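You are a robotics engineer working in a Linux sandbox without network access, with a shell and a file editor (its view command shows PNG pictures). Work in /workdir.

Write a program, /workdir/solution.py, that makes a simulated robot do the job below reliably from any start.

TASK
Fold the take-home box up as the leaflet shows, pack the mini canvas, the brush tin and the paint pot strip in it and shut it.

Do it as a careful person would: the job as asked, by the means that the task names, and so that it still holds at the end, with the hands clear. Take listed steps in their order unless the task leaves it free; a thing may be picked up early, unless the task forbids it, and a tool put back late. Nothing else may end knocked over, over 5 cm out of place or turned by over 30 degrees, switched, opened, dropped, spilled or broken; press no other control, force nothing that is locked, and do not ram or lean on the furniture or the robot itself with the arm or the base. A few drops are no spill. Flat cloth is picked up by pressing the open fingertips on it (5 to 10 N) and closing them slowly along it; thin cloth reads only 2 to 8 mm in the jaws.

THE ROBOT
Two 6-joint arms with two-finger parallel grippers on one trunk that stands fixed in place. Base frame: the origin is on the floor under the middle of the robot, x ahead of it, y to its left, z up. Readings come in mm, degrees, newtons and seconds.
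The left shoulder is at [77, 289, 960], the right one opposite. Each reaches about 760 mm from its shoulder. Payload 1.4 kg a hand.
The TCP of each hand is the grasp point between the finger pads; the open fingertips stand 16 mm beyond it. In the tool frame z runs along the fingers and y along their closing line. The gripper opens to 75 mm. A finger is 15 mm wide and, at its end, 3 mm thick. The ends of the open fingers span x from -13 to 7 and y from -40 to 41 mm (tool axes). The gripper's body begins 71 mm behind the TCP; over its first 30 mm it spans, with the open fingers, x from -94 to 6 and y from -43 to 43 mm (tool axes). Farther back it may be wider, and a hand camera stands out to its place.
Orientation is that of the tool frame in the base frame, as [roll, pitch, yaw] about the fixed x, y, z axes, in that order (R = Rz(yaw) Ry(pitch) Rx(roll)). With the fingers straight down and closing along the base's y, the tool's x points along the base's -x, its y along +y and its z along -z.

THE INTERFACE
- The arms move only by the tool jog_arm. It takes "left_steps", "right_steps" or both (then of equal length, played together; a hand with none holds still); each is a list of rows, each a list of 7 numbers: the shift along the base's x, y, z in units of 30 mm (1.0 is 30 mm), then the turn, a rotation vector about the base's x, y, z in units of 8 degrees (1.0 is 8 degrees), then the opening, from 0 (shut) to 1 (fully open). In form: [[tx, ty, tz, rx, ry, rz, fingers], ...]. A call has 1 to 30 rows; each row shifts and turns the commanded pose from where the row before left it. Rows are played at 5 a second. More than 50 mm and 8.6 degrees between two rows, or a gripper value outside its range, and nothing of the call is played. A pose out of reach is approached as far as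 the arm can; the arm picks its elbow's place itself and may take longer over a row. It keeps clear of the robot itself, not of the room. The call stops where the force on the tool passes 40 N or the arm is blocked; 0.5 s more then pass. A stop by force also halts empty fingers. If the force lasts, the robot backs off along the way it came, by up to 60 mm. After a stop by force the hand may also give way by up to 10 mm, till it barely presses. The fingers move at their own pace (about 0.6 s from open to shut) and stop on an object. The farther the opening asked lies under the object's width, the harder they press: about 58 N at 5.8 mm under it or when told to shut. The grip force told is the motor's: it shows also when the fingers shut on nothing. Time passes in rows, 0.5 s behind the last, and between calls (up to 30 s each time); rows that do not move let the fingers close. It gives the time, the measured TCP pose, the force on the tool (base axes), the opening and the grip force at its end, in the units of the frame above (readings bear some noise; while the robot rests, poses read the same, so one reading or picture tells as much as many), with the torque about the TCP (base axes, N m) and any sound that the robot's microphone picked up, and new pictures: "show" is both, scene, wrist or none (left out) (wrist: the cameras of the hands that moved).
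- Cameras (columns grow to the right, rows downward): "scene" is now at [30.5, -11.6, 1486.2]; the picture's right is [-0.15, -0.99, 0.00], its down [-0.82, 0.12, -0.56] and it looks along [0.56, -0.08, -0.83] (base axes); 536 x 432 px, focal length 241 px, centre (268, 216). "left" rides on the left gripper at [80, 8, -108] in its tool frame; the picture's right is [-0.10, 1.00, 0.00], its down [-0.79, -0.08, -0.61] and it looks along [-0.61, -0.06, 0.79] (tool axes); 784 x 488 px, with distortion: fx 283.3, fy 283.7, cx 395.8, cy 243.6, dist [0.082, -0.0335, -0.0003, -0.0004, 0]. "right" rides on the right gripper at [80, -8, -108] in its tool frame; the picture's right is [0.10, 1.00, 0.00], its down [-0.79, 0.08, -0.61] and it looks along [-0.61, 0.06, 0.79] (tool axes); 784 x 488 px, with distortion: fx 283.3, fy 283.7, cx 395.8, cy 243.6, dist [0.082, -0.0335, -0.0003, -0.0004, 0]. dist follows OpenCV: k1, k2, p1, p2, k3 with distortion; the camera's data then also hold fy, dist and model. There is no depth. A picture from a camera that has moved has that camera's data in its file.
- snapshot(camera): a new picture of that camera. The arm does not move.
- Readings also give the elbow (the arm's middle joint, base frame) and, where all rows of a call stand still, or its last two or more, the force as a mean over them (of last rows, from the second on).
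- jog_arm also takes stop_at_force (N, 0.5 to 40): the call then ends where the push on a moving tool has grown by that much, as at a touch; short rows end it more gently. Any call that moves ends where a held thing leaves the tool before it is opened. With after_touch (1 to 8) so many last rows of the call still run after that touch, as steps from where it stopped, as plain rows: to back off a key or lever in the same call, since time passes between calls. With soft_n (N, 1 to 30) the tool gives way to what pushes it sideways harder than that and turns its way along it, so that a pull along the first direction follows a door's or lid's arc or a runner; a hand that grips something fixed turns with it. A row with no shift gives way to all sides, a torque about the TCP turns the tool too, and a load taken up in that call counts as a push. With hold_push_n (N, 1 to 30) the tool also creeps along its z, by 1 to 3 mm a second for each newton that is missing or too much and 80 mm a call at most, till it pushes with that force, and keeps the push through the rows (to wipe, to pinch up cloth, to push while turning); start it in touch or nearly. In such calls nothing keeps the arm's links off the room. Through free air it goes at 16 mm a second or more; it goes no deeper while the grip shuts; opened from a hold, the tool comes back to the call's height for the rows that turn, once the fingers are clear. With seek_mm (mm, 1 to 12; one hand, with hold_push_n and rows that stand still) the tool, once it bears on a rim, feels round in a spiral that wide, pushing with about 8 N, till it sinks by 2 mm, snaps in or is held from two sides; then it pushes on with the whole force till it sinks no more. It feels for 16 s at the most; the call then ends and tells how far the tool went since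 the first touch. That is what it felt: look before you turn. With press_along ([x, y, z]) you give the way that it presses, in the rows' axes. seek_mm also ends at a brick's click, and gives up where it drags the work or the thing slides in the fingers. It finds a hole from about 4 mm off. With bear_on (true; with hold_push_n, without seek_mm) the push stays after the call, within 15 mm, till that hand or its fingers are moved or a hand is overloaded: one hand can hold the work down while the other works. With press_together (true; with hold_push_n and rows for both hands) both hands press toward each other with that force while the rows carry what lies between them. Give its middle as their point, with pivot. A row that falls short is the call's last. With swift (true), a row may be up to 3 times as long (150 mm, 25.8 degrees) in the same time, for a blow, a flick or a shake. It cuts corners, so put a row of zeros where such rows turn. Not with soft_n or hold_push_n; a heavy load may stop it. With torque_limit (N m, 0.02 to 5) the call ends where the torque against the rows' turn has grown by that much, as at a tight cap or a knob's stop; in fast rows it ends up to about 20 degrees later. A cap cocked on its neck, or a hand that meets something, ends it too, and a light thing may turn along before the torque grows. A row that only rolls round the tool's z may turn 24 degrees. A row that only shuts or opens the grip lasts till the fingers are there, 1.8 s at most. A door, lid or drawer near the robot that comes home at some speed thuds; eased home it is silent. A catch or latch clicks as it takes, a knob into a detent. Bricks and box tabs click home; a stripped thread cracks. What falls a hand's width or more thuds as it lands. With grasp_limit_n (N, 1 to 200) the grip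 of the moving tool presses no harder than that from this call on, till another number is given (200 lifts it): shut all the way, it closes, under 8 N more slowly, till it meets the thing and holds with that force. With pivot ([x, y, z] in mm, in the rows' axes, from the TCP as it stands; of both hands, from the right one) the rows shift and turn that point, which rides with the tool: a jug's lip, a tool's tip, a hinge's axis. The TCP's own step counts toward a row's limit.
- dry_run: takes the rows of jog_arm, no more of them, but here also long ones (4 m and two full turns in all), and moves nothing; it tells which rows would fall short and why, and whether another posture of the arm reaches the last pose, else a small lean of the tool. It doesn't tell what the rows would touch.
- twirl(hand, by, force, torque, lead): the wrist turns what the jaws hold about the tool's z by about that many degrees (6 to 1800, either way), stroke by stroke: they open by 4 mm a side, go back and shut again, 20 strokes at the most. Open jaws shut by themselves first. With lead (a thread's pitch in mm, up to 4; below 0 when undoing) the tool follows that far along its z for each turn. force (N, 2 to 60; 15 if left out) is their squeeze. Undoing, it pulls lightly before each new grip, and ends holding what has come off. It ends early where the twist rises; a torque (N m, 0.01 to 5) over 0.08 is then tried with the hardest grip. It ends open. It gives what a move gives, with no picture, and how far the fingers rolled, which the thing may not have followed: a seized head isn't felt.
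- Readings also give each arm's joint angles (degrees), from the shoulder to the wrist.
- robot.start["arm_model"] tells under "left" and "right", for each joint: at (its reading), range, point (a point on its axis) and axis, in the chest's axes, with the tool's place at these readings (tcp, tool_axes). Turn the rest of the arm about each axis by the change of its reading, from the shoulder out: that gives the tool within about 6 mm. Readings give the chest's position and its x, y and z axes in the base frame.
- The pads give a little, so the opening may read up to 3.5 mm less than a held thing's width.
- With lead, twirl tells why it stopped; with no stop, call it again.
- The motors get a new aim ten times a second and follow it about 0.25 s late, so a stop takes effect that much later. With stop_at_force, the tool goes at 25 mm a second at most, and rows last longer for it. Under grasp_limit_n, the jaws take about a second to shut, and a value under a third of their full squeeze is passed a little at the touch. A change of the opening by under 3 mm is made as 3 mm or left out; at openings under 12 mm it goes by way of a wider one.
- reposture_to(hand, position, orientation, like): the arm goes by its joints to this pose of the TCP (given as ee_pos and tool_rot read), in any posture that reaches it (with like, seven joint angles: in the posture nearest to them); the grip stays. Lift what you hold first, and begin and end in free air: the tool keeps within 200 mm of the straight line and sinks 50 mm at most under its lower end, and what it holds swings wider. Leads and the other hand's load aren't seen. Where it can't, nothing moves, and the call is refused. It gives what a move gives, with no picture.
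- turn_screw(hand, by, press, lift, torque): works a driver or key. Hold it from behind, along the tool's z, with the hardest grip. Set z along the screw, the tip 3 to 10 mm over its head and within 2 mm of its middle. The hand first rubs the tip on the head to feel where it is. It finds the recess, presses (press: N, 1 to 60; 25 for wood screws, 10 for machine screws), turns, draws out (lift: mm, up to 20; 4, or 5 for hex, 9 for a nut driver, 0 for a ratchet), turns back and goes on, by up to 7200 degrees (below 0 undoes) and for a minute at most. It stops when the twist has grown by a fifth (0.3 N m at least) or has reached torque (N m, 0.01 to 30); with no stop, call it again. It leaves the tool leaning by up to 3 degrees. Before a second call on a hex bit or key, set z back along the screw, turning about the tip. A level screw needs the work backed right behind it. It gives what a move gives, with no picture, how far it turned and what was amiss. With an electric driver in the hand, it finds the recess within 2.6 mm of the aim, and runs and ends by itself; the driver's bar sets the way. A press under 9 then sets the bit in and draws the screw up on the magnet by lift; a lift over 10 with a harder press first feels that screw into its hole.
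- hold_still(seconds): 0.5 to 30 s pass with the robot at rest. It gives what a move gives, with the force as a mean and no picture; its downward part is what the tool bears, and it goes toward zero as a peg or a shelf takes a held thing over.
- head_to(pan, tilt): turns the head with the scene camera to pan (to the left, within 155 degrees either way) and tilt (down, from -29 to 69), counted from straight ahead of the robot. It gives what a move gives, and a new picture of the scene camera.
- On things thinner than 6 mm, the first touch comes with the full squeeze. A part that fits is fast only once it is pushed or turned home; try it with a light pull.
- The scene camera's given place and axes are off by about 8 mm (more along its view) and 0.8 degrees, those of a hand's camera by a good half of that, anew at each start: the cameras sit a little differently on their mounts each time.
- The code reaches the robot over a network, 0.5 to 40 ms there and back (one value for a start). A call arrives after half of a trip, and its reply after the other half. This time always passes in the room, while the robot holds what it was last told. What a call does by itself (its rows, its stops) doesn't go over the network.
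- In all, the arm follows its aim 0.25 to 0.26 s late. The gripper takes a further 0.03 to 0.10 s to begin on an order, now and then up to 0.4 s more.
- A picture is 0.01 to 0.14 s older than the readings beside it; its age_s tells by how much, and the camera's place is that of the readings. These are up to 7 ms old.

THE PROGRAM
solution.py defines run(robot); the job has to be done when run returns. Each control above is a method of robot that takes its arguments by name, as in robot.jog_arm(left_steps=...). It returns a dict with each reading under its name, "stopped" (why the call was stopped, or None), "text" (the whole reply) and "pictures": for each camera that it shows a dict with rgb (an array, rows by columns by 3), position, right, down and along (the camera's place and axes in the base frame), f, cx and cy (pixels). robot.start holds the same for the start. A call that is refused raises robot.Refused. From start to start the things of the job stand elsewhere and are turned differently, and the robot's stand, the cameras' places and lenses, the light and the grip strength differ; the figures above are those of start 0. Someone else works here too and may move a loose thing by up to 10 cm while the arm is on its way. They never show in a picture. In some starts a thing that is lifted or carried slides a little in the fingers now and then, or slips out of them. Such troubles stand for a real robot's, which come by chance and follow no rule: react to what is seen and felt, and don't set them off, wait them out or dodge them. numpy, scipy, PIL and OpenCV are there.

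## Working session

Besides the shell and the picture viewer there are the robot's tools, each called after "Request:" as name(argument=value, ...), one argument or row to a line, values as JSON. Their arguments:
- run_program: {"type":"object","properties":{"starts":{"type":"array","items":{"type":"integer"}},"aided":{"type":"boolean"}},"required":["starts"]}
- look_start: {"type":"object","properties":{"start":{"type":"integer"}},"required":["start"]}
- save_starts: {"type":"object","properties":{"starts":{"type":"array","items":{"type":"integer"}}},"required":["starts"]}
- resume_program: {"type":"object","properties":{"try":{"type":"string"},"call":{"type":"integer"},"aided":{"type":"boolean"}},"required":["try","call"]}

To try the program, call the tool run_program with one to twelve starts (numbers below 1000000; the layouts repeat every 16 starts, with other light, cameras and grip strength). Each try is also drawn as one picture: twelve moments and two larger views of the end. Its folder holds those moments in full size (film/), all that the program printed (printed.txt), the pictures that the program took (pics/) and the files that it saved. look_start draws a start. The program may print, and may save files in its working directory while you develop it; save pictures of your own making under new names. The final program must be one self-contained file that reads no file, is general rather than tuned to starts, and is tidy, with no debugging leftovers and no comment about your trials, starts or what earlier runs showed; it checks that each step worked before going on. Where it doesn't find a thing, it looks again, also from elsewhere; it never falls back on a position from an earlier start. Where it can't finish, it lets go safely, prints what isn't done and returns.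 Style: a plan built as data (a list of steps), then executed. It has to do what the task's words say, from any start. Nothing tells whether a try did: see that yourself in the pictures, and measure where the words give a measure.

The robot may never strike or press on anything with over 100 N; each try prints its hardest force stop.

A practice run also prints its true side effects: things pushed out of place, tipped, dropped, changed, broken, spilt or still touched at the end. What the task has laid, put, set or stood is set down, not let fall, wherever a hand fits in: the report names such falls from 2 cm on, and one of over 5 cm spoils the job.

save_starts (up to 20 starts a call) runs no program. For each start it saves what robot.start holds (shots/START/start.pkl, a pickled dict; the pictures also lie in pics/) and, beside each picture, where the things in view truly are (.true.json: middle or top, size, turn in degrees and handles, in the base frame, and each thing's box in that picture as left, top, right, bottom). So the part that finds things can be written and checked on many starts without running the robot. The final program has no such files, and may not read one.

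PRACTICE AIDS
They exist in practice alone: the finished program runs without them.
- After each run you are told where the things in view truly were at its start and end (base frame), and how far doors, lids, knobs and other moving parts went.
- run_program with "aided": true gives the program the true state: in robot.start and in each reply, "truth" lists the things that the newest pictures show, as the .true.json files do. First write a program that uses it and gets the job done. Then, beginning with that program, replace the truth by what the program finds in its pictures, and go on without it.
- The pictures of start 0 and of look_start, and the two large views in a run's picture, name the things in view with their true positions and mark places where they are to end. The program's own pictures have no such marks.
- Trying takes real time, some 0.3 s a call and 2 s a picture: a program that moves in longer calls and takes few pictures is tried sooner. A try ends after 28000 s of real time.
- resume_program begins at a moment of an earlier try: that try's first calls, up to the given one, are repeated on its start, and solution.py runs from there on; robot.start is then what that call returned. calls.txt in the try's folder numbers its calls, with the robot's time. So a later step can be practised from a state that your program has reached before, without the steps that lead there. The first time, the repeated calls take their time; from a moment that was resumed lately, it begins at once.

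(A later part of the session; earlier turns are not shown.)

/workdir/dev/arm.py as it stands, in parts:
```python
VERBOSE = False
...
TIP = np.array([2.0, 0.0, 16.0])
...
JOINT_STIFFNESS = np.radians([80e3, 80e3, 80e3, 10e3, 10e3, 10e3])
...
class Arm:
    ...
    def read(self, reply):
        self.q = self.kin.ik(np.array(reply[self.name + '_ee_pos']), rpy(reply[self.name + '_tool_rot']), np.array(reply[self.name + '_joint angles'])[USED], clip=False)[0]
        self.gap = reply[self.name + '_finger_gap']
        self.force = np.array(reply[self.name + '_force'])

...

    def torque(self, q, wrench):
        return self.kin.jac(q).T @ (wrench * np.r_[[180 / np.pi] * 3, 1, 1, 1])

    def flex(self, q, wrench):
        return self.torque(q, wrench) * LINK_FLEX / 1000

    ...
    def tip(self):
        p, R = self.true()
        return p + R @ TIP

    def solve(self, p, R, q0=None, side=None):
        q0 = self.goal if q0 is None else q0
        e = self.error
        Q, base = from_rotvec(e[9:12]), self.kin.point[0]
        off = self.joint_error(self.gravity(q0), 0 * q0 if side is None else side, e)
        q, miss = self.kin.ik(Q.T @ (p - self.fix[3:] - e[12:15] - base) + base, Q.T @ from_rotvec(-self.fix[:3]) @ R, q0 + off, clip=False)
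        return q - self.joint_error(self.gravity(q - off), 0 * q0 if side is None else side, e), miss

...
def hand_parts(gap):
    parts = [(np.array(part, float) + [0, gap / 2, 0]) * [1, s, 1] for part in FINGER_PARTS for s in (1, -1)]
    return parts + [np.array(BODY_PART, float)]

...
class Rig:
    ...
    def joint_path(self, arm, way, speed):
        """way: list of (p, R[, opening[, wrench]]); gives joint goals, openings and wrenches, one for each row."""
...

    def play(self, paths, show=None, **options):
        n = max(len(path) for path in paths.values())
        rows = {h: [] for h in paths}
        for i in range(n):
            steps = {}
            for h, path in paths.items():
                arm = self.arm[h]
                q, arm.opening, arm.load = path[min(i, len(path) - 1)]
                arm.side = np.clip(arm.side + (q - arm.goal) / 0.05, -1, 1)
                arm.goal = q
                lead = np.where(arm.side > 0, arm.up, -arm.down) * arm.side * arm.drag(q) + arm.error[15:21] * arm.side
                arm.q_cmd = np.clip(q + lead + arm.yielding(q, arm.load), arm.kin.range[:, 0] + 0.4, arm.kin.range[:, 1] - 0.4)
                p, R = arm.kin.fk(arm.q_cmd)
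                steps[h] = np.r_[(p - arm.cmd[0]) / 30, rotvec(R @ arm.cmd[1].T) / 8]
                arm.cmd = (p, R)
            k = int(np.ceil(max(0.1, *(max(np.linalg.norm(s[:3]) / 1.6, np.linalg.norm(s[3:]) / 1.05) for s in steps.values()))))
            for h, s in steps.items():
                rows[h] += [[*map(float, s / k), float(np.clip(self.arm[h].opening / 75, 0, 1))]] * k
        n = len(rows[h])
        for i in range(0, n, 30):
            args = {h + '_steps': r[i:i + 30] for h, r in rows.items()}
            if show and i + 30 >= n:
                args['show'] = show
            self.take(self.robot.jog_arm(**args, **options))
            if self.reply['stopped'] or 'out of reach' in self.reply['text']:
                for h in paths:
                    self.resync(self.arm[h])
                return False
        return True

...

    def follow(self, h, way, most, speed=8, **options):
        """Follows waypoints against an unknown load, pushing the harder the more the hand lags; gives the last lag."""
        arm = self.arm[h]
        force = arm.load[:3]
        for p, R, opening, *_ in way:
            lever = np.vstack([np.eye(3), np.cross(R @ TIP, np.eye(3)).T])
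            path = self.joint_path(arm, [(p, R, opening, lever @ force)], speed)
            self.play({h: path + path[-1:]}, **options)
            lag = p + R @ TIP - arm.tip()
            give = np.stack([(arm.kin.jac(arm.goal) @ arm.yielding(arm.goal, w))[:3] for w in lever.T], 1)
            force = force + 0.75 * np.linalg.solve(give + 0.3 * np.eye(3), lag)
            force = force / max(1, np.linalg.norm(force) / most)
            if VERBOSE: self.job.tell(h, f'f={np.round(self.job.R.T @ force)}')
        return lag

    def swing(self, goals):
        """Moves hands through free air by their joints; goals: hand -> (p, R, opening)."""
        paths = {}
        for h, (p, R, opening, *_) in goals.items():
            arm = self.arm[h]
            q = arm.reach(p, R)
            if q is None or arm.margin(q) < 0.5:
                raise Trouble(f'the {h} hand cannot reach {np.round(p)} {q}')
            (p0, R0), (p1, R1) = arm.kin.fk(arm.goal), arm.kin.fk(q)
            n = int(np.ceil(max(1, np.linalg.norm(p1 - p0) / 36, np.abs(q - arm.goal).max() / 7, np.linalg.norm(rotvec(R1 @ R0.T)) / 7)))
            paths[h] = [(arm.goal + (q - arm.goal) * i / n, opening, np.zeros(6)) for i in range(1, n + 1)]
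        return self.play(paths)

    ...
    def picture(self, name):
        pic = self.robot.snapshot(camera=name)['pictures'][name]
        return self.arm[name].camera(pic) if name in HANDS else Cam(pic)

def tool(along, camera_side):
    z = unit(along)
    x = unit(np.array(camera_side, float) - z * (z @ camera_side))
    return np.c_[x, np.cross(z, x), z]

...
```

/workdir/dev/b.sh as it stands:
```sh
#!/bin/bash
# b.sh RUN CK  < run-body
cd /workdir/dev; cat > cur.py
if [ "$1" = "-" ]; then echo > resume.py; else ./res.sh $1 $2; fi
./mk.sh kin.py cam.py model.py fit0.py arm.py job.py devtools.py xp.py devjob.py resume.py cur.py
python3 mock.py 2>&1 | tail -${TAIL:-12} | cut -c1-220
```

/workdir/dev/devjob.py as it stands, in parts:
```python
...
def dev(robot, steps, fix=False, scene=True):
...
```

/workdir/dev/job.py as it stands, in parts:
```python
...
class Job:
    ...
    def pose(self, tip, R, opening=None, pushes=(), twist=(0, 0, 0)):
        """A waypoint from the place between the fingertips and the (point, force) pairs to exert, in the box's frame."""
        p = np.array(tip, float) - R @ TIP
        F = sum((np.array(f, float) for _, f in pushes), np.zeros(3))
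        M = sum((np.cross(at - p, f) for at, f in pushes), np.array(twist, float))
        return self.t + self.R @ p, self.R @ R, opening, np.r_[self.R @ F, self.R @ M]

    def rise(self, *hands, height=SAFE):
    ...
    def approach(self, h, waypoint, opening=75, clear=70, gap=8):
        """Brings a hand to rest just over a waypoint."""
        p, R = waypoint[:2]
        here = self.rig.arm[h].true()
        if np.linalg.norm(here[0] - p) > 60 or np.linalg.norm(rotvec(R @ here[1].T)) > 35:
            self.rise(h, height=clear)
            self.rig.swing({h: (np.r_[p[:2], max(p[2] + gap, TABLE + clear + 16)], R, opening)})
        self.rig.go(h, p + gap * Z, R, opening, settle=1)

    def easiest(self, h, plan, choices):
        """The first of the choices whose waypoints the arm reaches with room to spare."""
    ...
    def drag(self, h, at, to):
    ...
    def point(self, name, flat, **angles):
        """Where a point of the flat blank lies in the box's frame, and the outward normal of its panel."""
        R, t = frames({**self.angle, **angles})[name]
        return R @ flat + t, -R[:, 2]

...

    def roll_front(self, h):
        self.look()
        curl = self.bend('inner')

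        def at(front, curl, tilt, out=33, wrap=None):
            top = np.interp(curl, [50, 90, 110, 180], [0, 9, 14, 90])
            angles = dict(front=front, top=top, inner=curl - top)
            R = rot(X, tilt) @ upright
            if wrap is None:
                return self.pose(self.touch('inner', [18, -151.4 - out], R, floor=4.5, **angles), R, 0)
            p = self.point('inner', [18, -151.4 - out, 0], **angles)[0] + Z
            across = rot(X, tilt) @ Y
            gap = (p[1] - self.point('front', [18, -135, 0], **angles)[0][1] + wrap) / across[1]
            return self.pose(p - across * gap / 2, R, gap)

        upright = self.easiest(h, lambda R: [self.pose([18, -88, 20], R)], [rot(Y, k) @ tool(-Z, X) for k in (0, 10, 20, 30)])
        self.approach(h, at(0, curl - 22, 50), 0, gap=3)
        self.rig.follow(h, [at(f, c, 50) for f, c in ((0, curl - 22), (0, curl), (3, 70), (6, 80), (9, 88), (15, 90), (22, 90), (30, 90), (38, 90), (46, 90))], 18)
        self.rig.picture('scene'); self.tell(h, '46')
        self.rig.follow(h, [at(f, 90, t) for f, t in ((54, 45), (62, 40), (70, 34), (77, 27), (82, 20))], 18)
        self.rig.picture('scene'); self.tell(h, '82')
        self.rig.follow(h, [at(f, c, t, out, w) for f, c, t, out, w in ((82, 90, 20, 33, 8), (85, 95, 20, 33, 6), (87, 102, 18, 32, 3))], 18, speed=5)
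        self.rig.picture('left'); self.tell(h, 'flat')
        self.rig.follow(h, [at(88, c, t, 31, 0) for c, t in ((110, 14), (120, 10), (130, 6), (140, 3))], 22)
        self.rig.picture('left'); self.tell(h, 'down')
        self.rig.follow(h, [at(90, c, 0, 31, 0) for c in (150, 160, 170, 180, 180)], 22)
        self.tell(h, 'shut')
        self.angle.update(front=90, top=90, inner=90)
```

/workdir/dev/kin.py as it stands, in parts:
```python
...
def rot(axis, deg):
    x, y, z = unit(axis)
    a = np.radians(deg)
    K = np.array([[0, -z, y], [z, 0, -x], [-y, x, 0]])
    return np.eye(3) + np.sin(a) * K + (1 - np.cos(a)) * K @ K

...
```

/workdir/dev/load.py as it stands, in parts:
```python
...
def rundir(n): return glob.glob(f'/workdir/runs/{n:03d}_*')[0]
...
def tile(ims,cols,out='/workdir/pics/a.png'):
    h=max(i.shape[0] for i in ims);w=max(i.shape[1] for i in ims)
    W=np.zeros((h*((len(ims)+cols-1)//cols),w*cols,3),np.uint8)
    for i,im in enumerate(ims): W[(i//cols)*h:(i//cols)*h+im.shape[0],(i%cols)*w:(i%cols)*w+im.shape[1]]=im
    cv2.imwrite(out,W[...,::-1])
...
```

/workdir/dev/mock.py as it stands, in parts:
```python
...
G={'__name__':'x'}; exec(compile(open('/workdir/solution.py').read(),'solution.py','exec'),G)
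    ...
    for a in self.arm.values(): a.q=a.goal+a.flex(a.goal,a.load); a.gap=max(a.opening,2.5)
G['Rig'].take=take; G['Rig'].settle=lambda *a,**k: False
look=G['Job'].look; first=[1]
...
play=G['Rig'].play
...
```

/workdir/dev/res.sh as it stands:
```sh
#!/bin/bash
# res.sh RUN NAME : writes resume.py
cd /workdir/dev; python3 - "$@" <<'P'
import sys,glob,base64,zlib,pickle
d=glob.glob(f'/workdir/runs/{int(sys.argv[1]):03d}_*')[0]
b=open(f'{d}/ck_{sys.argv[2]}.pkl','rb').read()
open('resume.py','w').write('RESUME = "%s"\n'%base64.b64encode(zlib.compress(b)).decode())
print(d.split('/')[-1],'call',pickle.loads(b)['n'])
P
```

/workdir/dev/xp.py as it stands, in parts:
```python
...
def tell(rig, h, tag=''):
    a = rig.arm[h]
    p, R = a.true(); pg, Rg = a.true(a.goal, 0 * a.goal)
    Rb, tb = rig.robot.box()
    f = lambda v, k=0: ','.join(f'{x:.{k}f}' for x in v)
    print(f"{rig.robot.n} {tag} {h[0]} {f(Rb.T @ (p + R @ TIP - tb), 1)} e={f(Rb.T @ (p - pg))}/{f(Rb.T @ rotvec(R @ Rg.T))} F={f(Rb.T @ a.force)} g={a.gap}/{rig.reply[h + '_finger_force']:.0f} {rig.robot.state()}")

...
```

Request:
resume_program(
  try="029_start3",
  call=198,
  aided=true,
)

```text
start 3: the program ran to its end; ended at 504 s after 35 calls; force stops 0; side effects: kit box is still touched; picture: runs/032_start3/film.png
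truly, at the start (base frame, mm): take-home box middle [417.0, -124.0, 731.0], turned 177.0 degrees; mini canvas middle [399.0, 162.0, 738.0], turned -160.0 degrees; take-home box inside top [417.0, -126.0, 733.0], turned 177.0 degrees; brush tin middle [417.0, 246.0, 738.0], turned 3.0 degrees; paint pot strip middle [281.0, 88.0, 739.0], turned -134.0 degrees; take-home box inner wall middle [427.0, 54.0, 731.0], turned to -0.0 degrees (shut 90.0, open 0.0); take-home box right side middle [304.0, -118.0, 731.0], turned to 0.0 degrees (shut 90.0, open 0.0); take-home box wall top middle [425.0, 24.0, 731.0], turned to -0.0 degrees (shut 90.0, open 0.0); take-home box right front ear middle [311.0, 0.0, 731.0], turned to -0.0 degrees (shut 90.0, open 0.0); take-home box front wall middle [423.0, -6.0, 731.0], turned to -0.0 degrees (shut 90.0, open 0.0); take-home box right back ear middle [298.0, -235.0, 731.0], turned to 0.0 degrees (shut 90.0, open 0.0); take-home box back wall middle [411.0, -242.0, 731.0], turned to -0.0 degrees (shut 90.0, open 0.0); take-home box left front ear middle [536.0, -12.0, 731.0], turned to -0.0 degrees (shut 90.0, open 0.0); take-home box left side middle [530.0, -130.0, 731.0], turned to 0.0 degrees (shut 90.0, open 0.0); box leaflet middle [657.0, 44.0, 863.0], turned -90.0 degrees; take-home box right lid wing middle [302.0, -353.0, 731.0], turned to 0.0 degrees (shut 90.0, open 0.0)
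truly, at the end (base frame, mm): take-home box middle [402.0, -191.0, 731.0], turned 173.0 degrees; mini canvas middle [399.0, 162.0, 738.0], turned -160.0 degrees; take-home box inside top [402.0, -193.0, 733.0], turned 173.0 degrees; brush tin middle [417.0, 246.0, 738.0], turned 3.0 degrees; paint pot strip middle [281.0, 88.0, 739.0], turned -134.0 degrees; take-home box right front ear middle [346.0, -91.0, 766.0], turned to 82.2 degrees (shut 90.0, open 0.0); take-home box front wall middle [417.0, -74.0, 731.0], turned to -0.0 degrees (shut 90.0, open 0.0); take-home box wall top middle [420.0, -44.0, 732.0], turned to 0.1 degrees (shut 90.0, open 0.0); take-home box back wall middle [388.0, -309.0, 731.0], turned to 0.2 degrees (shut 90.0, open 0.0); take-home box inner wall middle [422.0, -26.0, 753.0], turned to 55.7 degrees (shut 90.0, open 0.0); take-home box left back ear middle [459.0, -288.0, 766.0], turned to 87.3 degrees (shut 90.0, open 0.0); take-home box right back ear middle [325.0, -266.0, 766.0], turned to 98.6 degrees (shut 90.0, open 0.0); take-home box left front ear middle [481.0, -108.0, 766.0], turned to 82.7 degrees (shut 90.0, open 0.0); take-home box left side middle [497.0, -203.0, 757.0], turned to 70.6 degrees (shut 90.0, open 0.0); take-home box right side middle [307.0, -180.0, 757.0], turned to 69.9 degrees (shut 90.0, open 0.0); take-home box lid middle [375.0, -421.0, 732.0], turned to -0.1 degrees (shut 90.0, open 0.0)
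truly, parts that move: take-home box inner wall turns from 90 (shut) to 0 (open) degrees: -0 at the start, -0 to 94 on the way, 55.7 at the end; take-home box right side turns from 90 (shut) to 0 (open) degrees: 0 at the start, 0 to 92 on the way, 69.9 at the end; take-home box wall top turns from 90 (shut) to 0 (open) degrees: -0 at the start, -0 to 7.3 on the way, 0.1 at the end; take-home box right front ear turns from 90 (shut) to 0 (open) degrees: -0 at the start, -1.1 to 141.1 on the way, 82.2 at the end; take-home box front wall turns from 90 (shut) to 0 (open) degrees: -0 at the start, -0 to 7.2 on the way, -0 at the end; take-home box right back ear turns from 90 (shut) to 0 (open) degrees: 0 at the start, 0 to 98.7 on the way, 98.6 at the end; take-home box back wall turns from 90 (shut) to 0 (open) degrees: -0 at the start, -0 to 0.2 on the way, 0.2 at the end; take-home box left front ear turns from 90 (shut) to 0 (open) degrees: -0 at the start, -0 to 142.1 on the way, 82.7 at the end
,-191,731,173,0
204 f=[ 1. -0.  0.] l 19.4,-173.9,24.4 e=1,-1,-2/-1,-1,-0 F=-0,-0,-1 g=0.0/35 
205 f=[0. 1. 0.] l 21.3,-168.9,30.4 e=3,-4,-5/-1,-2,-0 F=-0,-1,-3 g=0.0/35 front=4 top=1 inner=59
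206 f=[-0.  2.  0.] l 21.7,-161.5,35.5 e=3,-4,-5/-1,-2,0 F=1,-0,-2 g=0.0/35 front=6 top=3 inner=69
207 f=[-1.  3.  0.] l 20.3,-153.1,42.5 e=2,-3,-2/-1,-1,0 F=-0,-2,-2 g=0.0/35 front=7 top=5 inner=80
208 f=[-1.  3. -0.] l 17.3,-143.2,53.0 e=-1,0,2/0,-1,-0 F=0,-3,-0 g=0.0/36 top=6 inner=90
209 f=[-1.  3. -0.] l 18.3,-136.3,57.4 e=0,1,1/0,-1,-0 F=0,-2,-2 g=0.0/36 inner=94
210 f=[-0.  1.  0.] l 18.1,-122.1,64.9 e=0,6,3/0,0,-1 F=-0,-1,-2 g=0.0/35 front=-0 top=0 inner=56
211 f=[-0.  1.  0.] l 16.3,-118.0,67.7 e=-2,1,1/0,0,-0 F=1,-0,-2 g=0.0/35 
212 f=[-0.  0.  0.] l 17.3,-108.7,70.9 e=-1,1,1/0,0,-0 F=2,-2,1 g=0.0/36 
213 46 l 17.3,-108.7,70.9 e=-1,1,1/0,0,-0 F=2,-2,1 g=0.0/36 
214 f=[-0.  0.  0.] l 17.2,-97.9,73.5 e=-1,3,2/0,-0,-0 F=1,-0,-2 g=0.0/35 
215 f=[-0.  0. -0.] l 16.5,-89.0,76.8 e=-1,2,4/0,0,-0 F=3,-2,-0 g=0.0/35 
216 f=[-0.  0. -0.] l 17.1,-79.6,73.6 e=-1,1,2/-0,-0,-0 F=4,-3,1 g=0.0/35 
217 f=[-0.  0. -0.] l 17.6,-72.8,69.9 e=-0,-0,-0/-0,0,-0 F=5,-3,0 g=0.0/35 
218 f=[-0.  0. -0.] l 17.8,-66.0,68.1 e=-0,0,0/-0,-0,-0 F=5,-4,0 g=0.0/35 
219 82 l 17.8,-66.0,68.1 e=-0,0,0/-0,-0,-0 F=5,-4,0 g=0.0/35 
220 f=[ 1. -0.  0.] l 11.3,-84.3,60.4 e=-6,2,0/-0,1,0 F=-4,3,-0 g=42.8/0 
221 f=[ 1. -0.  0.] l 13.7,-83.2,56.4 e=-4,-1,0/-0,0,0 F=4,-3,1 g=42.8/0 
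222 f=[ 0.  0. -0.] l 24.8,-82.1,52.2 e=6,-2,-0/-1,-2,-0 F=4,-3,0 g=38.8/0 
223 flat l 24.8,-82.1,52.2 e=6,-2,-0/-1,-2,-0 F=4,-3,0 g=38.8/0 
224 f=[ 0.  0. -0.] l 24.7,-80.5,49.0 e=6,-2,-1/-1,-2,-0 F=4,-4,0 g=33.8/0 
225 f=[ 0.  0. -0.] l 19.3,-78.5,45.6 e=1,0,0/-0,-1,-0 F=4,-3,-0 g=33.8/0 
226 f=[ 0.  0. -0.] l 19.3,-79.5,41.4 e=1,-0,-0/-0,-1,0 F=5,-4,-0 g=29.8/0 
227 f=[ 0.  0. -0.] l 17.4,-80.6,36.1 e=-1,-0,-1/-0,-0,0 F=5,-5,2 g=26.8/0 
228 down l 17.4,-80.6,36.1 e=-1,-0,-1/-0,-0,0 F=5,-5,2 g=26.8/0 
229 f=[0. 0. 0.] l 17.1,-81.7,29.2 e=-1,-1,-4/-1,-1,0 F=1,-1,0 g=23.8/0 
230 f=[1. 0. 0.] l 15.5,-81.7,30.6 e=-2,1,1/-0,-0,0 F=-0,1,-2 g=19.8/0 
231 f=[ 1. -0. -0.] l 16.5,-83.2,29.1 e=-1,2,3/-0,0,-0 F=-1,0,-2 g=14.8/0 
232 f=[ 1. -0.  0.] l 15.6,-85.9,23.9 e=-2,2,-1/-0,-0,0 F=-5,5,-1 g=9.6/0 
233 f=[ 1. -0.  0.] l 17.0,-87.1,24.1 e=-1,1,-0/-0,-0,-0 F=-5,5,-1 g=9.6/0 
233 shut l 17.0,-87.1,24.1 e=-1,1,-0/-0,-0,-0 F=-5,5,-1 g=9.6/0 
CKPT r 233
sideN=70 sideF=71 fearN=82 fearF=83 bearN=99 bearF=87 inner=56 box=402,-191,731,173,0
```

```bash
cd /workdir/dev; python3 - <<'E'
s=open('job.py').read()
a=s.index('    def roll_front(self'); 
s=s[:a]+'''    def roll_front(self, h):
        self.look()

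        def lift(front, out):
            R = rot(X, 58) @ upright
            under = self.point('front', [18, -91.6 - out, -1], front=front)[0]
            return self.pose(np.maximum(under, [-99, -999, 3.5]) + 37.5 * rot(X, 58) @ Y, R, 75)

        def wrap(front, curl, squeeze=0):
            top = np.interp(curl, [50, 90, 110, 180], [0, 7, 12, 90])
            upper = self.point('inner', [18, -186, -1], front=front, top=top, inner=curl - top)[0]
            lower = self.point('front', [18, -135.6, 0], front=front)[0]
            lower[2] = min(lower[2], upper[2])
            span = upper - lower
            return self.pose((lower + upper) / 2, rot(X, np.degrees(np.arctan2(span[2], span[1]))) @ upright, np.linalg.norm(span) - squeeze)

        upright = self.easiest(h, lambda R: [self.pose([18, -88, 20], R)], [rot(Y, k) @ tool(-Z, X) for k in (0, 10, 20, 30)])
        self.approach(h, lift(0, 92), 75, gap=3)
        self.rig.follow(h, [lift(f, out) for f, out in ((0, 92), (0, 76), (0, 64), (0, 58), (4, 56), (9, 56), (15, 55), (24, 52), (34, 48), (45, 45))], 11)
        self.rig.picture('scene'); self.tell(h, '45')
        self.rig.follow(h, [lift(f, 44) for f in (56, 67, 77, 85)], 11)
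        self.rig.picture('left'); self.tell(h, '85')
        self.rig.follow(h, [wrap(86, c) for c in (55, 65, 75, 85, 95, 105)], 18, speed=5)
        self.rig.picture('left'); self.tell(h, 'flat')
        self.rig.follow(h, [wrap(88, c) for c in (115, 125, 135, 145)], 22)
        self.rig.picture('left'); self.tell(h, 'down')
        self.rig.follow(h, [wrap(90, c, s) for c, s in ((155, 0), (165, 0), (175, 0), (180, 3), (180, 6))], 22)
        self.rig.picture('left'); self.tell(h, 'shut')
        self.angle.update(front=90, top=90, inner=90)
'''
open('job.py','w').write(s)
E
TAIL=30 ./b.sh 29 e2 <<'E' | grep -v choice
STEPS=[(verbose,1),('roll_front','left'),('ck','r')]
def run(robot): dev(robot, STEPS)
E
```

```text
029_start3 call 198
  near: ('roll_front', 'left') [('l fing inner', 4)]

mock ok: sim 39s cpu 0.4s
```

Request:
resume_program(
  try="029_start3",
  call=198,
  aided=true,
)

```text
start 3: the program ran to its end; ended at 506 s after 38 calls; force stops 0; side effects: kit box is still touched; picture: runs/033_start3/film.png
truly, at the start (base frame, mm): take-home box middle [417.0, -124.0, 731.0], turned 177.0 degrees; mini canvas middle [399.0, 162.0, 738.0], turned -160.0 degrees; take-home box inside top [417.0, -126.0, 733.0], turned 177.0 degrees; brush tin middle [417.0, 246.0, 738.0], turned 3.0 degrees; paint pot strip middle [281.0, 88.0, 739.0], turned -134.0 degrees; take-home box inner wall middle [427.0, 54.0, 731.0], turned to -0.0 degrees (shut 90.0, open 0.0); take-home box right side middle [304.0, -118.0, 731.0], turned to 0.0 degrees (shut 90.0, open 0.0); take-home box wall top middle [425.0, 24.0, 731.0], turned to -0.0 degrees (shut 90.0, open 0.0); take-home box right front ear middle [311.0, 0.0, 731.0], turned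 to -0.0 degrees (shut 90.0, open 0.0); take-home box front wall middle [423.0, -6.0, 731.0], turned to -0.0 degrees (shut 90.0, open 0.0); take-home box right back ear middle [298.0, -235.0, 731.0], turned to 0.0 degrees (shut 90.0, open 0.0); take-home box back wall middle [411.0, -242.0, 731.0], turned to -0.0 degrees (shut 90.0, open 0.0); take-home box left front ear middle [536.0, -12.0, 731.0], turned to -0.0 degrees (shut 90.0, open 0.0); take-home box left side middle [530.0, -130.0, 731.0], turned to 0.0 degrees (shut 90.0, open 0.0); box leaflet middle [657.0, 44.0, 863.0], turned -90.0 degrees; take-home box right lid wing middle [302.0, -353.0, 731.0], turned to 0.0 degrees (shut 90.0, open 0.0)
truly, at the end (base frame, mm): take-home box middle [402.0, -191.0, 731.0], turned 173.0 degrees; mini canvas middle [399.0, 162.0, 738.0], turned -160.0 degrees; take-home box inside top [402.0, -193.0, 733.0], turned 173.0 degrees; brush tin middle [417.0, 246.0, 738.0], turned 3.0 degrees; paint pot strip middle [281.0, 88.0, 739.0], turned -134.0 degrees; take-home box right front ear middle [346.0, -91.0, 766.0], turned to 82.2 degrees (shut 90.0, open 0.0); take-home box front wall middle [417.0, -74.0, 732.0], turned to 0.2 degrees (shut 90.0, open 0.0); take-home box wall top middle [420.0, -44.0, 732.0], turned to -1.6 degrees (shut 90.0, open 0.0); take-home box back wall middle [388.0, -309.0, 731.0], turned to 0.2 degrees (shut 90.0, open 0.0); take-home box left back ear middle [459.0, -288.0, 766.0], turned to 87.3 degrees (shut 90.0, open 0.0); take-home box right back ear middle [325.0, -266.0, 766.0], turned to 98.6 degrees (shut 90.0, open 0.0); take-home box left front ear middle [481.0, -108.0, 766.0], turned to 82.7 degrees (shut 90.0, open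 0.0); take-home box inner wall middle [423.0, -18.0, 745.0], turned to 31.9 degrees (shut 90.0, open 0.0); take-home box left side middle [497.0, -203.0, 757.0], turned to 70.6 degrees (shut 90.0, open 0.0); take-home box right side middle [308.0, -180.0, 757.0], turned to 69.9 degrees (shut 90.0, open 0.0); take-home box lid middle [375.0, -421.0, 732.0], turned to -0.1 degrees (shut 90.0, open 0.0)
truly, parts that move: take-home box inner wall turns from 90 (shut) to 0 (open) degrees: -0 at the start, -0 to 55.5 on the way, 31.9 at the end; take-home box right side turns from 90 (shut) to 0 (open) degrees: 0 at the start, 0 to 69.9 on the way, 69.9 at the end; take-home box wall top turns from 90 (shut) to 0 (open) degrees: -0 at the start, -4.6 to 0.3 on the way, -1.6 at the end; take-home box right front ear turns from 90 (shut) to 0 (open) degrees: -0 at the start, -0 to 82.2 on the way, 82.2 at the end; take-home box front wall turns from 90 (shut) to 0 (open) degrees: -0 at the start, -0 to 0.5 on the way, 0.2 at the end; take-home box right back ear turns from 90 (shut) to 0 (open) degrees: 0 at the start, 0 to 98.6 on the way, 98.6 at the end; take-home box back wall turns from 90 (shut) to 0 (open) degrees: -0 at the start, -0 to 0.2 on the way, 0.2 at the end; take-home box left front ear turns from 90 (shut) to 0 (open) degrees: -0 at the start, -0 to 82.7 on the way, 82.7 at the end
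er=17
205 f=[ 1.  1. -2.] l 18.0,-136.5,36.3 e=0,-1,1/-0,-0,-0 F=2,-2,4 g=74.3/0 top=-2 inner=19
206 f=[ 0.  1. -2.] l 18.1,-131.1,34.5 e=0,-1,-1/-0,-0,-0 F=2,-3,4 g=74.3/0 
207 f=[ 0.  1. -2.] l 17.8,-127.0,35.1 e=-0,1,-0/-0,-0,-0 F=2,-2,4 g=74.3/0 
208 f=[ 1.  1. -1.] l 19.6,-126.6,35.4 e=2,1,-4/-1,-1,-0 F=-2,-0,-2 g=74.3/0 
209 f=[ 1.  0. -0.] l 19.4,-125.2,41.2 e=1,0,-4/-1,-1,-0 F=-3,-0,-2 g=74.4/0 inner=26
210 f=[ 0.  0. -0.] l 22.9,-121.3,47.9 e=5,-1,-4/-1,-2,-1 F=1,0,-3 g=74.4/0 inner=32
211 f=[-0.  1.  0.] l 20.2,-113.6,56.1 e=2,-1,-2/-1,-1,-1 F=-1,-0,-1 g=74.4/0 
212 f=[-0.  1.  0.] l 20.6,-106.3,60.2 e=2,-1,-3/-1,-1,-0 F=-0,-1,-2 g=74.4/0 
213 45 l 20.6,-106.3,60.2 e=2,-1,-3/-1,-1,-0 F=-0,-1,-2 g=74.4/0 
214 f=[-0.  1.  0.] l 18.2,-98.7,66.7 e=0,-1,-2/-0,-1,-0 F=1,-1,-2 g=74.4/0 
215 f=[-0.  1.  0.] l 17.9,-90.2,73.1 e=-0,1,0/-0,-0,-0 F=1,-1,-3 g=74.4/0 
216 f=[-0.  1.  0.] l 18.5,-84.7,75.1 e=1,-1,-0/-0,-0,-0 F=2,-1,-1 g=74.4/0 
217 f=[-0.  1. -0.] l 16.7,-77.7,80.2 e=-1,-0,3/0,0,-0 F=3,-2,1 g=74.4/0 
218 85 l 16.7,-77.7,80.2 e=-1,-0,3/0,0,-0 F=3,-2,1 g=74.4/0 
219 f=[-0.  1. -0.] l 17.1,-81.6,68.4 e=-1,1,3/0,-0,-0 F=2,-1,2 g=47.4/0 
220 f=[-0.  1. -0.] l 17.3,-80.5,63.3 e=-0,1,1/-0,0,-0 F=0,-0,-2 g=47.4/0 
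221 f=[-0.  1. -0.] l 16.8,-80.0,60.8 e=-1,-1,1/0,0,0 F=3,-2,0 g=44.4/0 
222 f=[-0.  1. -0.] l 17.7,-77.1,58.0 e=-0,1,1/0,0,-0 F=3,-2,0 g=41.4/0 
223 f=[-0.  1. -0.] l 18.1,-77.7,53.4 e=0,0,-1/0,-0,0 F=4,-3,0 g=41.4/0 
224 f=[-0.  0. -0.] l 17.0,-76.6,50.5 e=-1,1,-0/0,0,-0 F=4,-3,1 g=37.4/0 
225 flat l 17.0,-76.6,50.5 e=-1,1,-0/0,0,-0 F=4,-3,1 g=37.4/0 
226 f=[0. 0. 0.] l 15.2,-73.2,46.4 e=-3,3,-1/0,0,0 F=5,-4,0 g=37.4/0 
227 f=[ 0. -0.  0.] l 15.2,-72.9,43.9 e=-3,4,0/0,0,-0 F=3,-4,1 g=34.4/0 
228 f=[ 1. -0. -0.] l 15.1,-76.6,43.7 e=-3,2,6/-0,0,-0 F=-2,3,0 g=31.4/0 
229 f=[ 1. -0. -0.] l 18.0,-79.8,30.8 e=0,0,-2/-1,-0,-0 F=-4,4,-0 g=28.4/0 
230 down l 18.0,-79.8,30.8 e=0,0,-2/-1,-0,-0 F=-4,4,-0 g=28.4/0 
231 f=[ 1. -0. -1.] l 16.8,-81.1,28.6 e=-1,-0,1/-0,-0,0 F=-2,2,-2 g=24.4/0 
232 f=[ 1. -0. -1.] l 15.9,-81.1,26.8 e=-2,2,3/-0,0,0 F=-4,4,-0 g=19.4/0 
233 f=[ 1. -0. -0.] l 19.7,-87.9,15.7 e=2,-2,-5/-1,-1,-0 F=-5,5,-1 g=13.4/0 
234 f=[ 1. -0.  0.] l 18.7,-88.3,17.2 e=1,-1,-3/-1,-0,-0 F=-2,2,-2 g=6.8/0 
235 f=[ 1. -0.  1.] l 18.6,-88.7,17.4 e=1,-1,-2/-1,-0,-0 F=-0,0,-2 g=5.4/0 
236 shut l 18.6,-88.7,17.4 e=1,-1,-2/-1,-0,-0 F=-0,0,-2 g=5.4/0 
CKPT r 236
sideN=70 sideF=71 fearN=82 fearF=83 bearN=99 bearF=87 top=-2 inner=32 box=402,-191,731,173,0
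```

```bash
cd /workdir/dev; sed -i 's/self.approach(h, lift(0, 92), 75, gap=3)/self.approach(h, lift(0, 116), 75, gap=5)/; s/in ((0, 92), (0, 76), (0, 64)/in ((0, 100), (0, 80), (0, 66)/' job.py
TAIL=30 ./b.sh 29 e2 <<'E' | grep -v choice
STEPS=[(verbose,1),('roll_front','left'),('ck','r')]
def run(robot): dev(robot, STEPS)
E
```

```text
029_start3 call 198
  near: ('roll_front', 'left') [('l fing inner', 4)]

mock ok: sim 40s cpu 0.4s
```

Request:
resume_program(
  try="029_start3",
  call=198,
  aided=true,
)

```text
start 3: the program ran to its end; ended at 507 s after 38 calls; force stops 0; side effects: kit box is still touched; kit box inner is still touched; picture: runs/034_start3/film.png
truly, at the start (base frame, mm): take-home box middle [417.0, -124.0, 731.0], turned 177.0 degrees; mini canvas middle [399.0, 162.0, 738.0], turned -160.0 degrees; take-home box inside top [417.0, -126.0, 733.0], turned 177.0 degrees; brush tin middle [417.0, 246.0, 738.0], turned 3.0 degrees; paint pot strip middle [281.0, 88.0, 739.0], turned -134.0 degrees; take-home box inner wall middle [427.0, 54.0, 731.0], turned to -0.0 degrees (shut 90.0, open 0.0); take-home box right side middle [304.0, -118.0, 731.0], turned to 0.0 degrees (shut 90.0, open 0.0); take-home box wall top middle [425.0, 24.0, 731.0], turned to -0.0 degrees (shut 90.0, open 0.0); take-home box right front ear middle [311.0, 0.0, 731.0], turned to -0.0 degrees (shut 90.0, open 0.0); take-home box front wall middle [423.0, -6.0, 731.0], turned to -0.0 degrees (shut 90.0, open 0.0); take-home box right back ear middle [298.0, -235.0, 731.0], turned to 0.0 degrees (shut 90.0, open 0.0); take-home box back wall middle [411.0, -242.0, 731.0], turned to -0.0 degrees (shut 90.0, open 0.0); take-home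 box left front ear middle [536.0, -12.0, 731.0], turned to -0.0 degrees (shut 90.0, open 0.0); take-home box left side middle [530.0, -130.0, 731.0], turned to 0.0 degrees (shut 90.0, open 0.0); box leaflet middle [657.0, 44.0, 863.0], turned -90.0 degrees; take-home box right lid wing middle [302.0, -353.0, 731.0], turned to 0.0 degrees (shut 90.0, open 0.0)
truly, at the end (base frame, mm): take-home box middle [403.0, -191.0, 731.0], turned 173.0 degrees; mini canvas middle [399.0, 162.0, 738.0], turned -160.0 degrees; take-home box inside top [402.0, -193.0, 733.0], turned 173.0 degrees; brush tin middle [417.0, 246.0, 738.0], turned 3.0 degrees; paint pot strip middle [281.0, 88.0, 739.0], turned -134.0 degrees; take-home box inner wall middle [410.0, -133.0, 792.0], turned to 75.5 degrees (shut 90.0, open 0.0); take-home box wall top middle [413.0, -106.0, 788.0], turned to 7.2 degrees (shut 90.0, open 0.0); take-home box front wall middle [413.0, -103.0, 758.0], turned to 95.2 degrees (shut 90.0, open 0.0); take-home box right front ear middle [345.0, -107.0, 764.0], turned to 114.0 degrees (shut 90.0, open 0.0); take-home box back wall middle [388.0, -309.0, 731.0], turned to 0.2 degrees (shut 90.0, open 0.0); take-home box left back ear middle [456.0, -288.0, 764.0], turned to 87.3 degrees (shut 90.0, open 0.0); take-home box right back ear middle [328.0, -267.0, 764.0], turned to 98.6 degrees (shut 90.0, open 0.0); take-home box left front ear middle [478.0, -124.0, 764.0], turned to 113.9 degrees (shut 90.0, open 0.0); take-home box left side middle [495.0, -202.0, 757.0], turned to 76.0 degrees (shut 90.0, open 0.0); take-home box right side middle [310.0, -180.0, 757.0], turned to 76.0 degrees (shut 90.0, open 0.0); take-home box lid middle [375.0, -421.0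, 732.0], turned to -0.2 degrees (shut 90.0, open 0.0)
truly, parts that move: take-home box inner wall turns from 90 (shut) to 0 (open) degrees: -0 at the start, -0 to 75.5 on the way, 75.5 at the end; take-home box right side turns from 90 (shut) to 0 (open) degrees: 0 at the start, 0 to 76 on the way, 76 at the end; take-home box wall top turns from 90 (shut) to 0 (open) degrees: -0 at the start, -1.5 to 7.2 on the way, 7.2 at the end; take-home box right front ear turns from 90 (shut) to 0 (open) degrees: -0 at the start, -0 to 114 on the way, 114 at the end; take-home box front wall turns from 90 (shut) to 0 (open) degrees: -0 at the start, -0 to 96.4 on the way, 95.2 at the end; take-home box right back ear turns from 90 (shut) to 0 (open) degrees: 0 at the start, 0 to 98.6 on the way, 98.6 at the end; take-home box back wall turns from 90 (shut) to 0 (open) degrees: -0 at the start, -0 to 0.2 on the way, 0.2 at the end; take-home box left front ear turns from 90 (shut) to 0 (open) degrees: -0 at the start, -0 to 113.9 on the way, 113.9 at the end
3.] l 21.2,-112.4,54.2 e=3,0,-4/-1,-1,-0 F=0,-3,-4 g=74.7/1 front=32
212 f=[-0.  4.  3.] l 20.6,-106.9,59.2 e=2,-2,-4/-1,-1,-0 F=0,-5,-4 g=74.8/2 front=41
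213 45 l 20.6,-106.9,59.2 e=2,-2,-4/-1,-1,-0 F=0,-5,-4 g=74.8/2 
214 f=[-0.  4.  3.] l 21.0,-97.3,68.0 e=3,1,-0/-0,-1,-1 F=1,-3,-5 g=74.8/2 front=58
215 f=[-0.  4.  3.] l 20.8,-90.7,71.7 e=3,0,-1/0,-1,-1 F=0,-3,-3 g=74.7/1 front=68
216 f=[-1.  4.  3.] l 20.9,-83.6,74.3 e=3,0,-1/0,-1,-1 F=2,-3,-4 g=74.7/2 fearN=84 fearF=85 front=77
217 f=[-1.  4.  2.] l 15.4,-77.1,81.4 e=-3,1,4/1,-0,-0 F=2,-4,-0 g=74.6/1 fearN=88 fearF=88 front=86
218 85 l 15.4,-77.1,81.4 e=-3,1,4/1,-0,-0 F=2,-4,-0 g=74.6/1 
219 f=[-1.  3.  1.] l 15.0,-77.0,80.5 e=-3,6,15/1,1,-1 F=3,-2,2 g=47.6/0 fearN=97 fearF=97 front=92
220 f=[-1.  3. -0.] l 13.9,-72.4,78.7 e=-4,8,16/2,1,-1 F=2,-2,-1 g=44.6/0 fearN=104 fearF=104 front=95 top=1 inner=48
221 f=[-1.  2. -2.] l 13.3,-70.5,76.9 e=-4,8,16/3,1,-1 F=3,-3,4 g=44.4/0 fearN=102 fearF=103
222 f=[-1.  2. -4.] l 12.7,-69.9,74.0 e=-5,8,17/2,1,-1 F=3,-4,4 g=41.3/0 fearN=99 fearF=99 front=93
223 f=[-1.  2. -6.] l 12.4,-66.6,71.3 e=-5,11,17/3,1,-1 F=3,-5,9 g=41.2/0 fearN=103 fearF=103 inner=54
224 f=[-1.  2. -8.] l 12.1,-64.8,68.3 e=-6,12,17/3,1,-1 F=3,-3,8 g=38.1/0 sideN=71 fearN=106 fearF=106 front=95 top=3 inner=60
225 flat l 12.1,-64.8,68.3 e=-6,12,17/3,1,-1 F=3,-3,8 g=38.1/0 
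226 f=[-1.  2. -9.] l 12.2,-63.9,67.3 e=-6,12,20/3,1,-0 F=5,-4,9 g=35.1/0 sideF=72 fearN=110 fearF=110 top=6 inner=63
227 f=[ -0.   0. -15.] l -2.2,-48.4,86.6 e=-19,26,43/8,4,0 F=2,-3,17 g=35.1/0 sideN=73 fearN=111 fearF=111 inner=65
228 f=[ -0.  -1. -19.] l 8.7,-59.1,64.7 e=-9,18,27/5,2,1 F=0,2,18 g=32.3/1 sideF=74 inner=68
229 f=[ -0.  -2. -22.] l 10.3,-58.6,61.1 e=-7,20,28/5,2,0 F=0,3,20 g=29.7/2 fearN=113 fearF=113 inner=70
230 down l 10.3,-58.6,61.1 e=-7,20,28/5,2,0 F=0,3,20 g=29.7/2 
231 f=[ -1.  -2. -22.] l 11.4,-57.5,59.9 e=-7,22,33/6,2,0 F=0,3,22 g=25.5/4 sideN=74 inner=72
232 f=[ -1.  -2. -22.] l 11.6,-60.1,58.8 e=-7,22,35/5,2,-0 F=1,3,23 g=19.5/0 sideF=75
233 f=[ -1.  -2. -22.] l 11.3,-63.0,58.4 e=-7,22,37/5,2,-0 F=1,4,24 g=13.5/0 top=7 inner=74
234 f=[ -1.  -2. -22.] l 11.2,-65.3,57.6 e=-7,21,38/5,2,-0 F=4,3,23 g=6.9/1 
235 f=[ -1.  -2. -22.] l 10.8,-67.0,57.3 e=-7,19,37/5,2,-0 F=1,4,24 g=4.3/0 sideN=76 sideF=76 fearN=114 fearF=114 inner=76
236 shut l 10.8,-67.0,57.3 e=-7,19,37/5,2,-0 F=1,4,24 g=4.3/0 
CKPT r 236
sideN=76 sideF=76 fearN=114 fearF=114 bearN=99 bearF=87 front=95 top=7 inner=76 box=403,-191,731,173,0
```

```bash
cd /workdir; head -14 runs/034_start3/printed.txt | cut -c1-150; python3 - <<'E'
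exec(open('/workdir/dev/load.py').read())
import glob
fs=sorted(glob.glob(rundir(34)+'/pics/*left.png')); print(fs)
tile([cv2.imread(f)[...,::-1] for f in fs[:2]],2)
E
```

```text
   choice 1 29
203 f=[ 0.  0. -1.] l 14.8,-171.5,40.9 e=-3,0,6/-0,0,-0 F=2,-1,2 g=74.4/0 sideN=70 sideF=71 fearN=82 fearF=83 bearN=99 bearF=87 top=-2 inner=44 box=40
204 f=[ 0.  1. -1.] l 17.6,-151.7,36.8 e=-0,-0,2/-0,-0,-0 F=3,-1,2 g=74.4/0 
205 f=[-0.  1. -1.] l 18.6,-139.0,35.1 e=1,-1,0/-1,-0,-0 F=3,-2,1 g=74.4/0 inner=46
206 f=[-0.  2. -1.] l 16.7,-134.1,31.9 e=-1,-4,-3/-1,-1,1 F=3,-3,2 g=74.5/1 
207 f=[-0.  3. -1.] l 17.0,-131.5,32.0 e=-1,-4,-3/-2,-1,1 F=4,-4,1 g=74.5/0 front=2
208 f=[ 0.  4. -0.] l 16.9,-131.7,32.0 e=-1,-4,-7/-2,-1,1 F=-1,-3,-1 g=74.6/0 
209 f=[0. 4. 1.] l 18.9,-128.4,35.3 e=1,-3,-9/-2,-1,0 F=-1,-2,-4 g=74.6/1 front=7
210 f=[0. 4. 2.] l 20.1,-124.3,41.8 e=2,-4,-10/-2,-1,0 F=-0,-4,-5 g=74.8/2 front=15 top=0
211 f=[0. 4. 3.] l 21.2,-112.4,54.2 e=3,0,-4/-1,-1,-0 F=0,-3,-4 g=74.7/1 front=32
212 f=[-0.  4.  3.] l 20.6,-106.9,59.2 e=2,-2,-4/-1,-1,-0 F=0,-5,-4 g=74.8/2 front=41
213 45 l 20.6,-106.9,59.2 e=2,-2,-4/-1,-1,-0 F=0,-5,-4 g=74.8/2 
214 f=[-0.  4.  3.] l 21.0,-97.3,68.0 e=3,1,-0/-0,-1,-1 F=1,-3,-5 g=74.8/2 front=58
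215 f=[-0.  4.  3.] l 20.8,-90.7,71.7 e=3,0,-1/0,-1,-1 F=0,-3,-3 g=74.7/1 front=68
['/workdir/runs/034_start3/pics/266_left.png', '/workdir/runs/034_start3/pics/273_left.png', '/workdir/runs/034_start3/pics/278_left.png', '/workdir/runs/034_start3/pics/284_left.png']
```

View /workdir/pics/a.png

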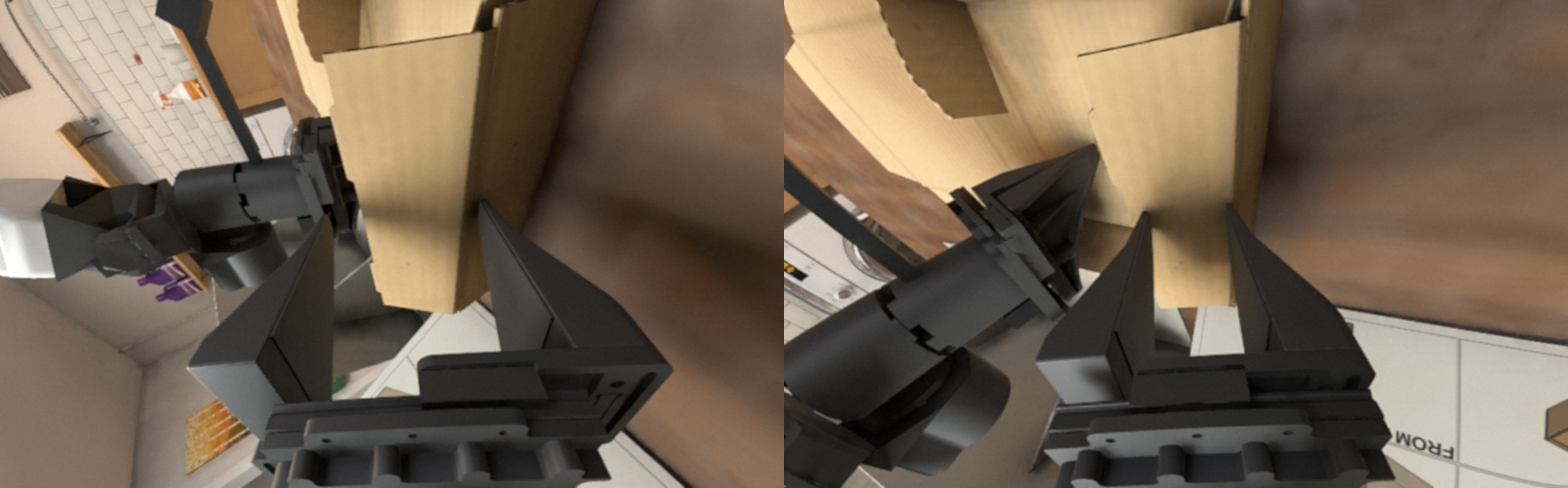

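```bash
cd /workdir/dev; python3 - <<'E'
s=open('arm.py').read()
a=s.index('    def follow(self'); b=s.index('    def swing(self')
s=s[:a]+'''    def follow(self, h, way, most, speed=8, within=2.5, tries=4):
        """Follows waypoints against an unknown load of up to so many newtons; gives the last lag."""
        arm = self.arm[h]
        load = arm.load
        for p, R, opening, *_ in way:
            for _ in range(tries):
                before = arm.q
                path = self.joint_path(arm, [(p, R, opening, load)], speed)
                self.play({h: path + path[-1:]}, from_reading=True)
                load = arm.felt(before, most)
                lag = p + R @ TIP - arm.tip()
                if np.linalg.norm(lag) < within:
                    break
            if VERBOSE: self.job.tell(h, f'f={np.round(self.job.R.T @ load[:3])}')
        return lag

'''+s[b:]
s=s.replace('''    def torque(self, q, wrench):''','''    def felt(self, before, most):
        """The wrench that the hand exerts, judged by how far the joints trail their aims beyond their friction."""
        lead, moved = self.q_cmd - self.q, self.q - before
        low, high = lead - self.up * self.drag(self.q), lead - self.down * self.drag(self.q)
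        known = np.clip(self.torque(self.goal, self.load) / JOINT_STIFFNESS, low, high)
        spare = np.where(moved > 0.12, low, np.where(moved < -0.12, high, known))
        per_unit = np.stack([self.torque(self.goal, w) for w in np.eye(6)], 1)
        wrench = np.linalg.solve(per_unit, spare * JOINT_STIFFNESS)
        return np.r_[wrench[:3] / max(1, np.linalg.norm(wrench[:3]) / most), np.clip(wrench[3:], -700, 700)]

    def torque(self, q, wrench):''')
s=s.replace("def play(self, paths, show=None, **options):","def play(self, paths, show=None, from_reading=False, **options):")
s=s.replace('''                arm.goal = q
''','''                if from_reading:
                    off = q + arm.flex(q, arm.load) - arm.q + arm.error[15:21] * arm.side
                    arm.side = np.where(np.abs(off) > 0.1, np.sign(off), arm.side)
                arm.goal = q
''')
open('arm.py','w').write(s)
s=open('job.py').read()
s=s.replace('''            self.rise(h, height=clear)
''','''            clear += max(0, max((part @ R[2]).min() * -1 for part in hand_parts(opening)) - 16)
            self.rise(h, height=clear)
''')
s=s.replace("upper = self.point('inner', [18, -186, -1]","upper = self.point('inner', [18, -np.interp(curl, [60, 110], [182, 186]), -1]")
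s=s.replace("[18, -135.6, 0]","[18, -131.6, 0]").replace("[lift(f, 44) for f in (56, 67, 77, 85)]","[lift(f, 40) for f in (56, 67, 77, 83)]")
s=s.replace("[wrap(86, c) for c in (55, 65, 75, 85, 95, 105)]","[wrap(84, c) for c in range(46, 106, 7)]")
open('job.py','w').write(s)
s=open('mock.py').read()
s=s.replace("G['Rig'].take=take;","G['Arm'].felt=lambda *a: np.zeros(6); G['Rig'].take=take;")
open('mock.py','w').write(s)
E
TAIL=30 ./b.sh 29 e2 <<'E' | grep -v choice
STEPS=[(verbose,1),('roll_front','left'),('ck','r')]
def run(robot): dev(robot, STEPS)
E
```

```text
029_start3 call 198
  near: ('roll_front', 'left') [('l fing inner', 2), ('l body inner', 10)]

mock ok: sim 44s cpu 1.2s
```

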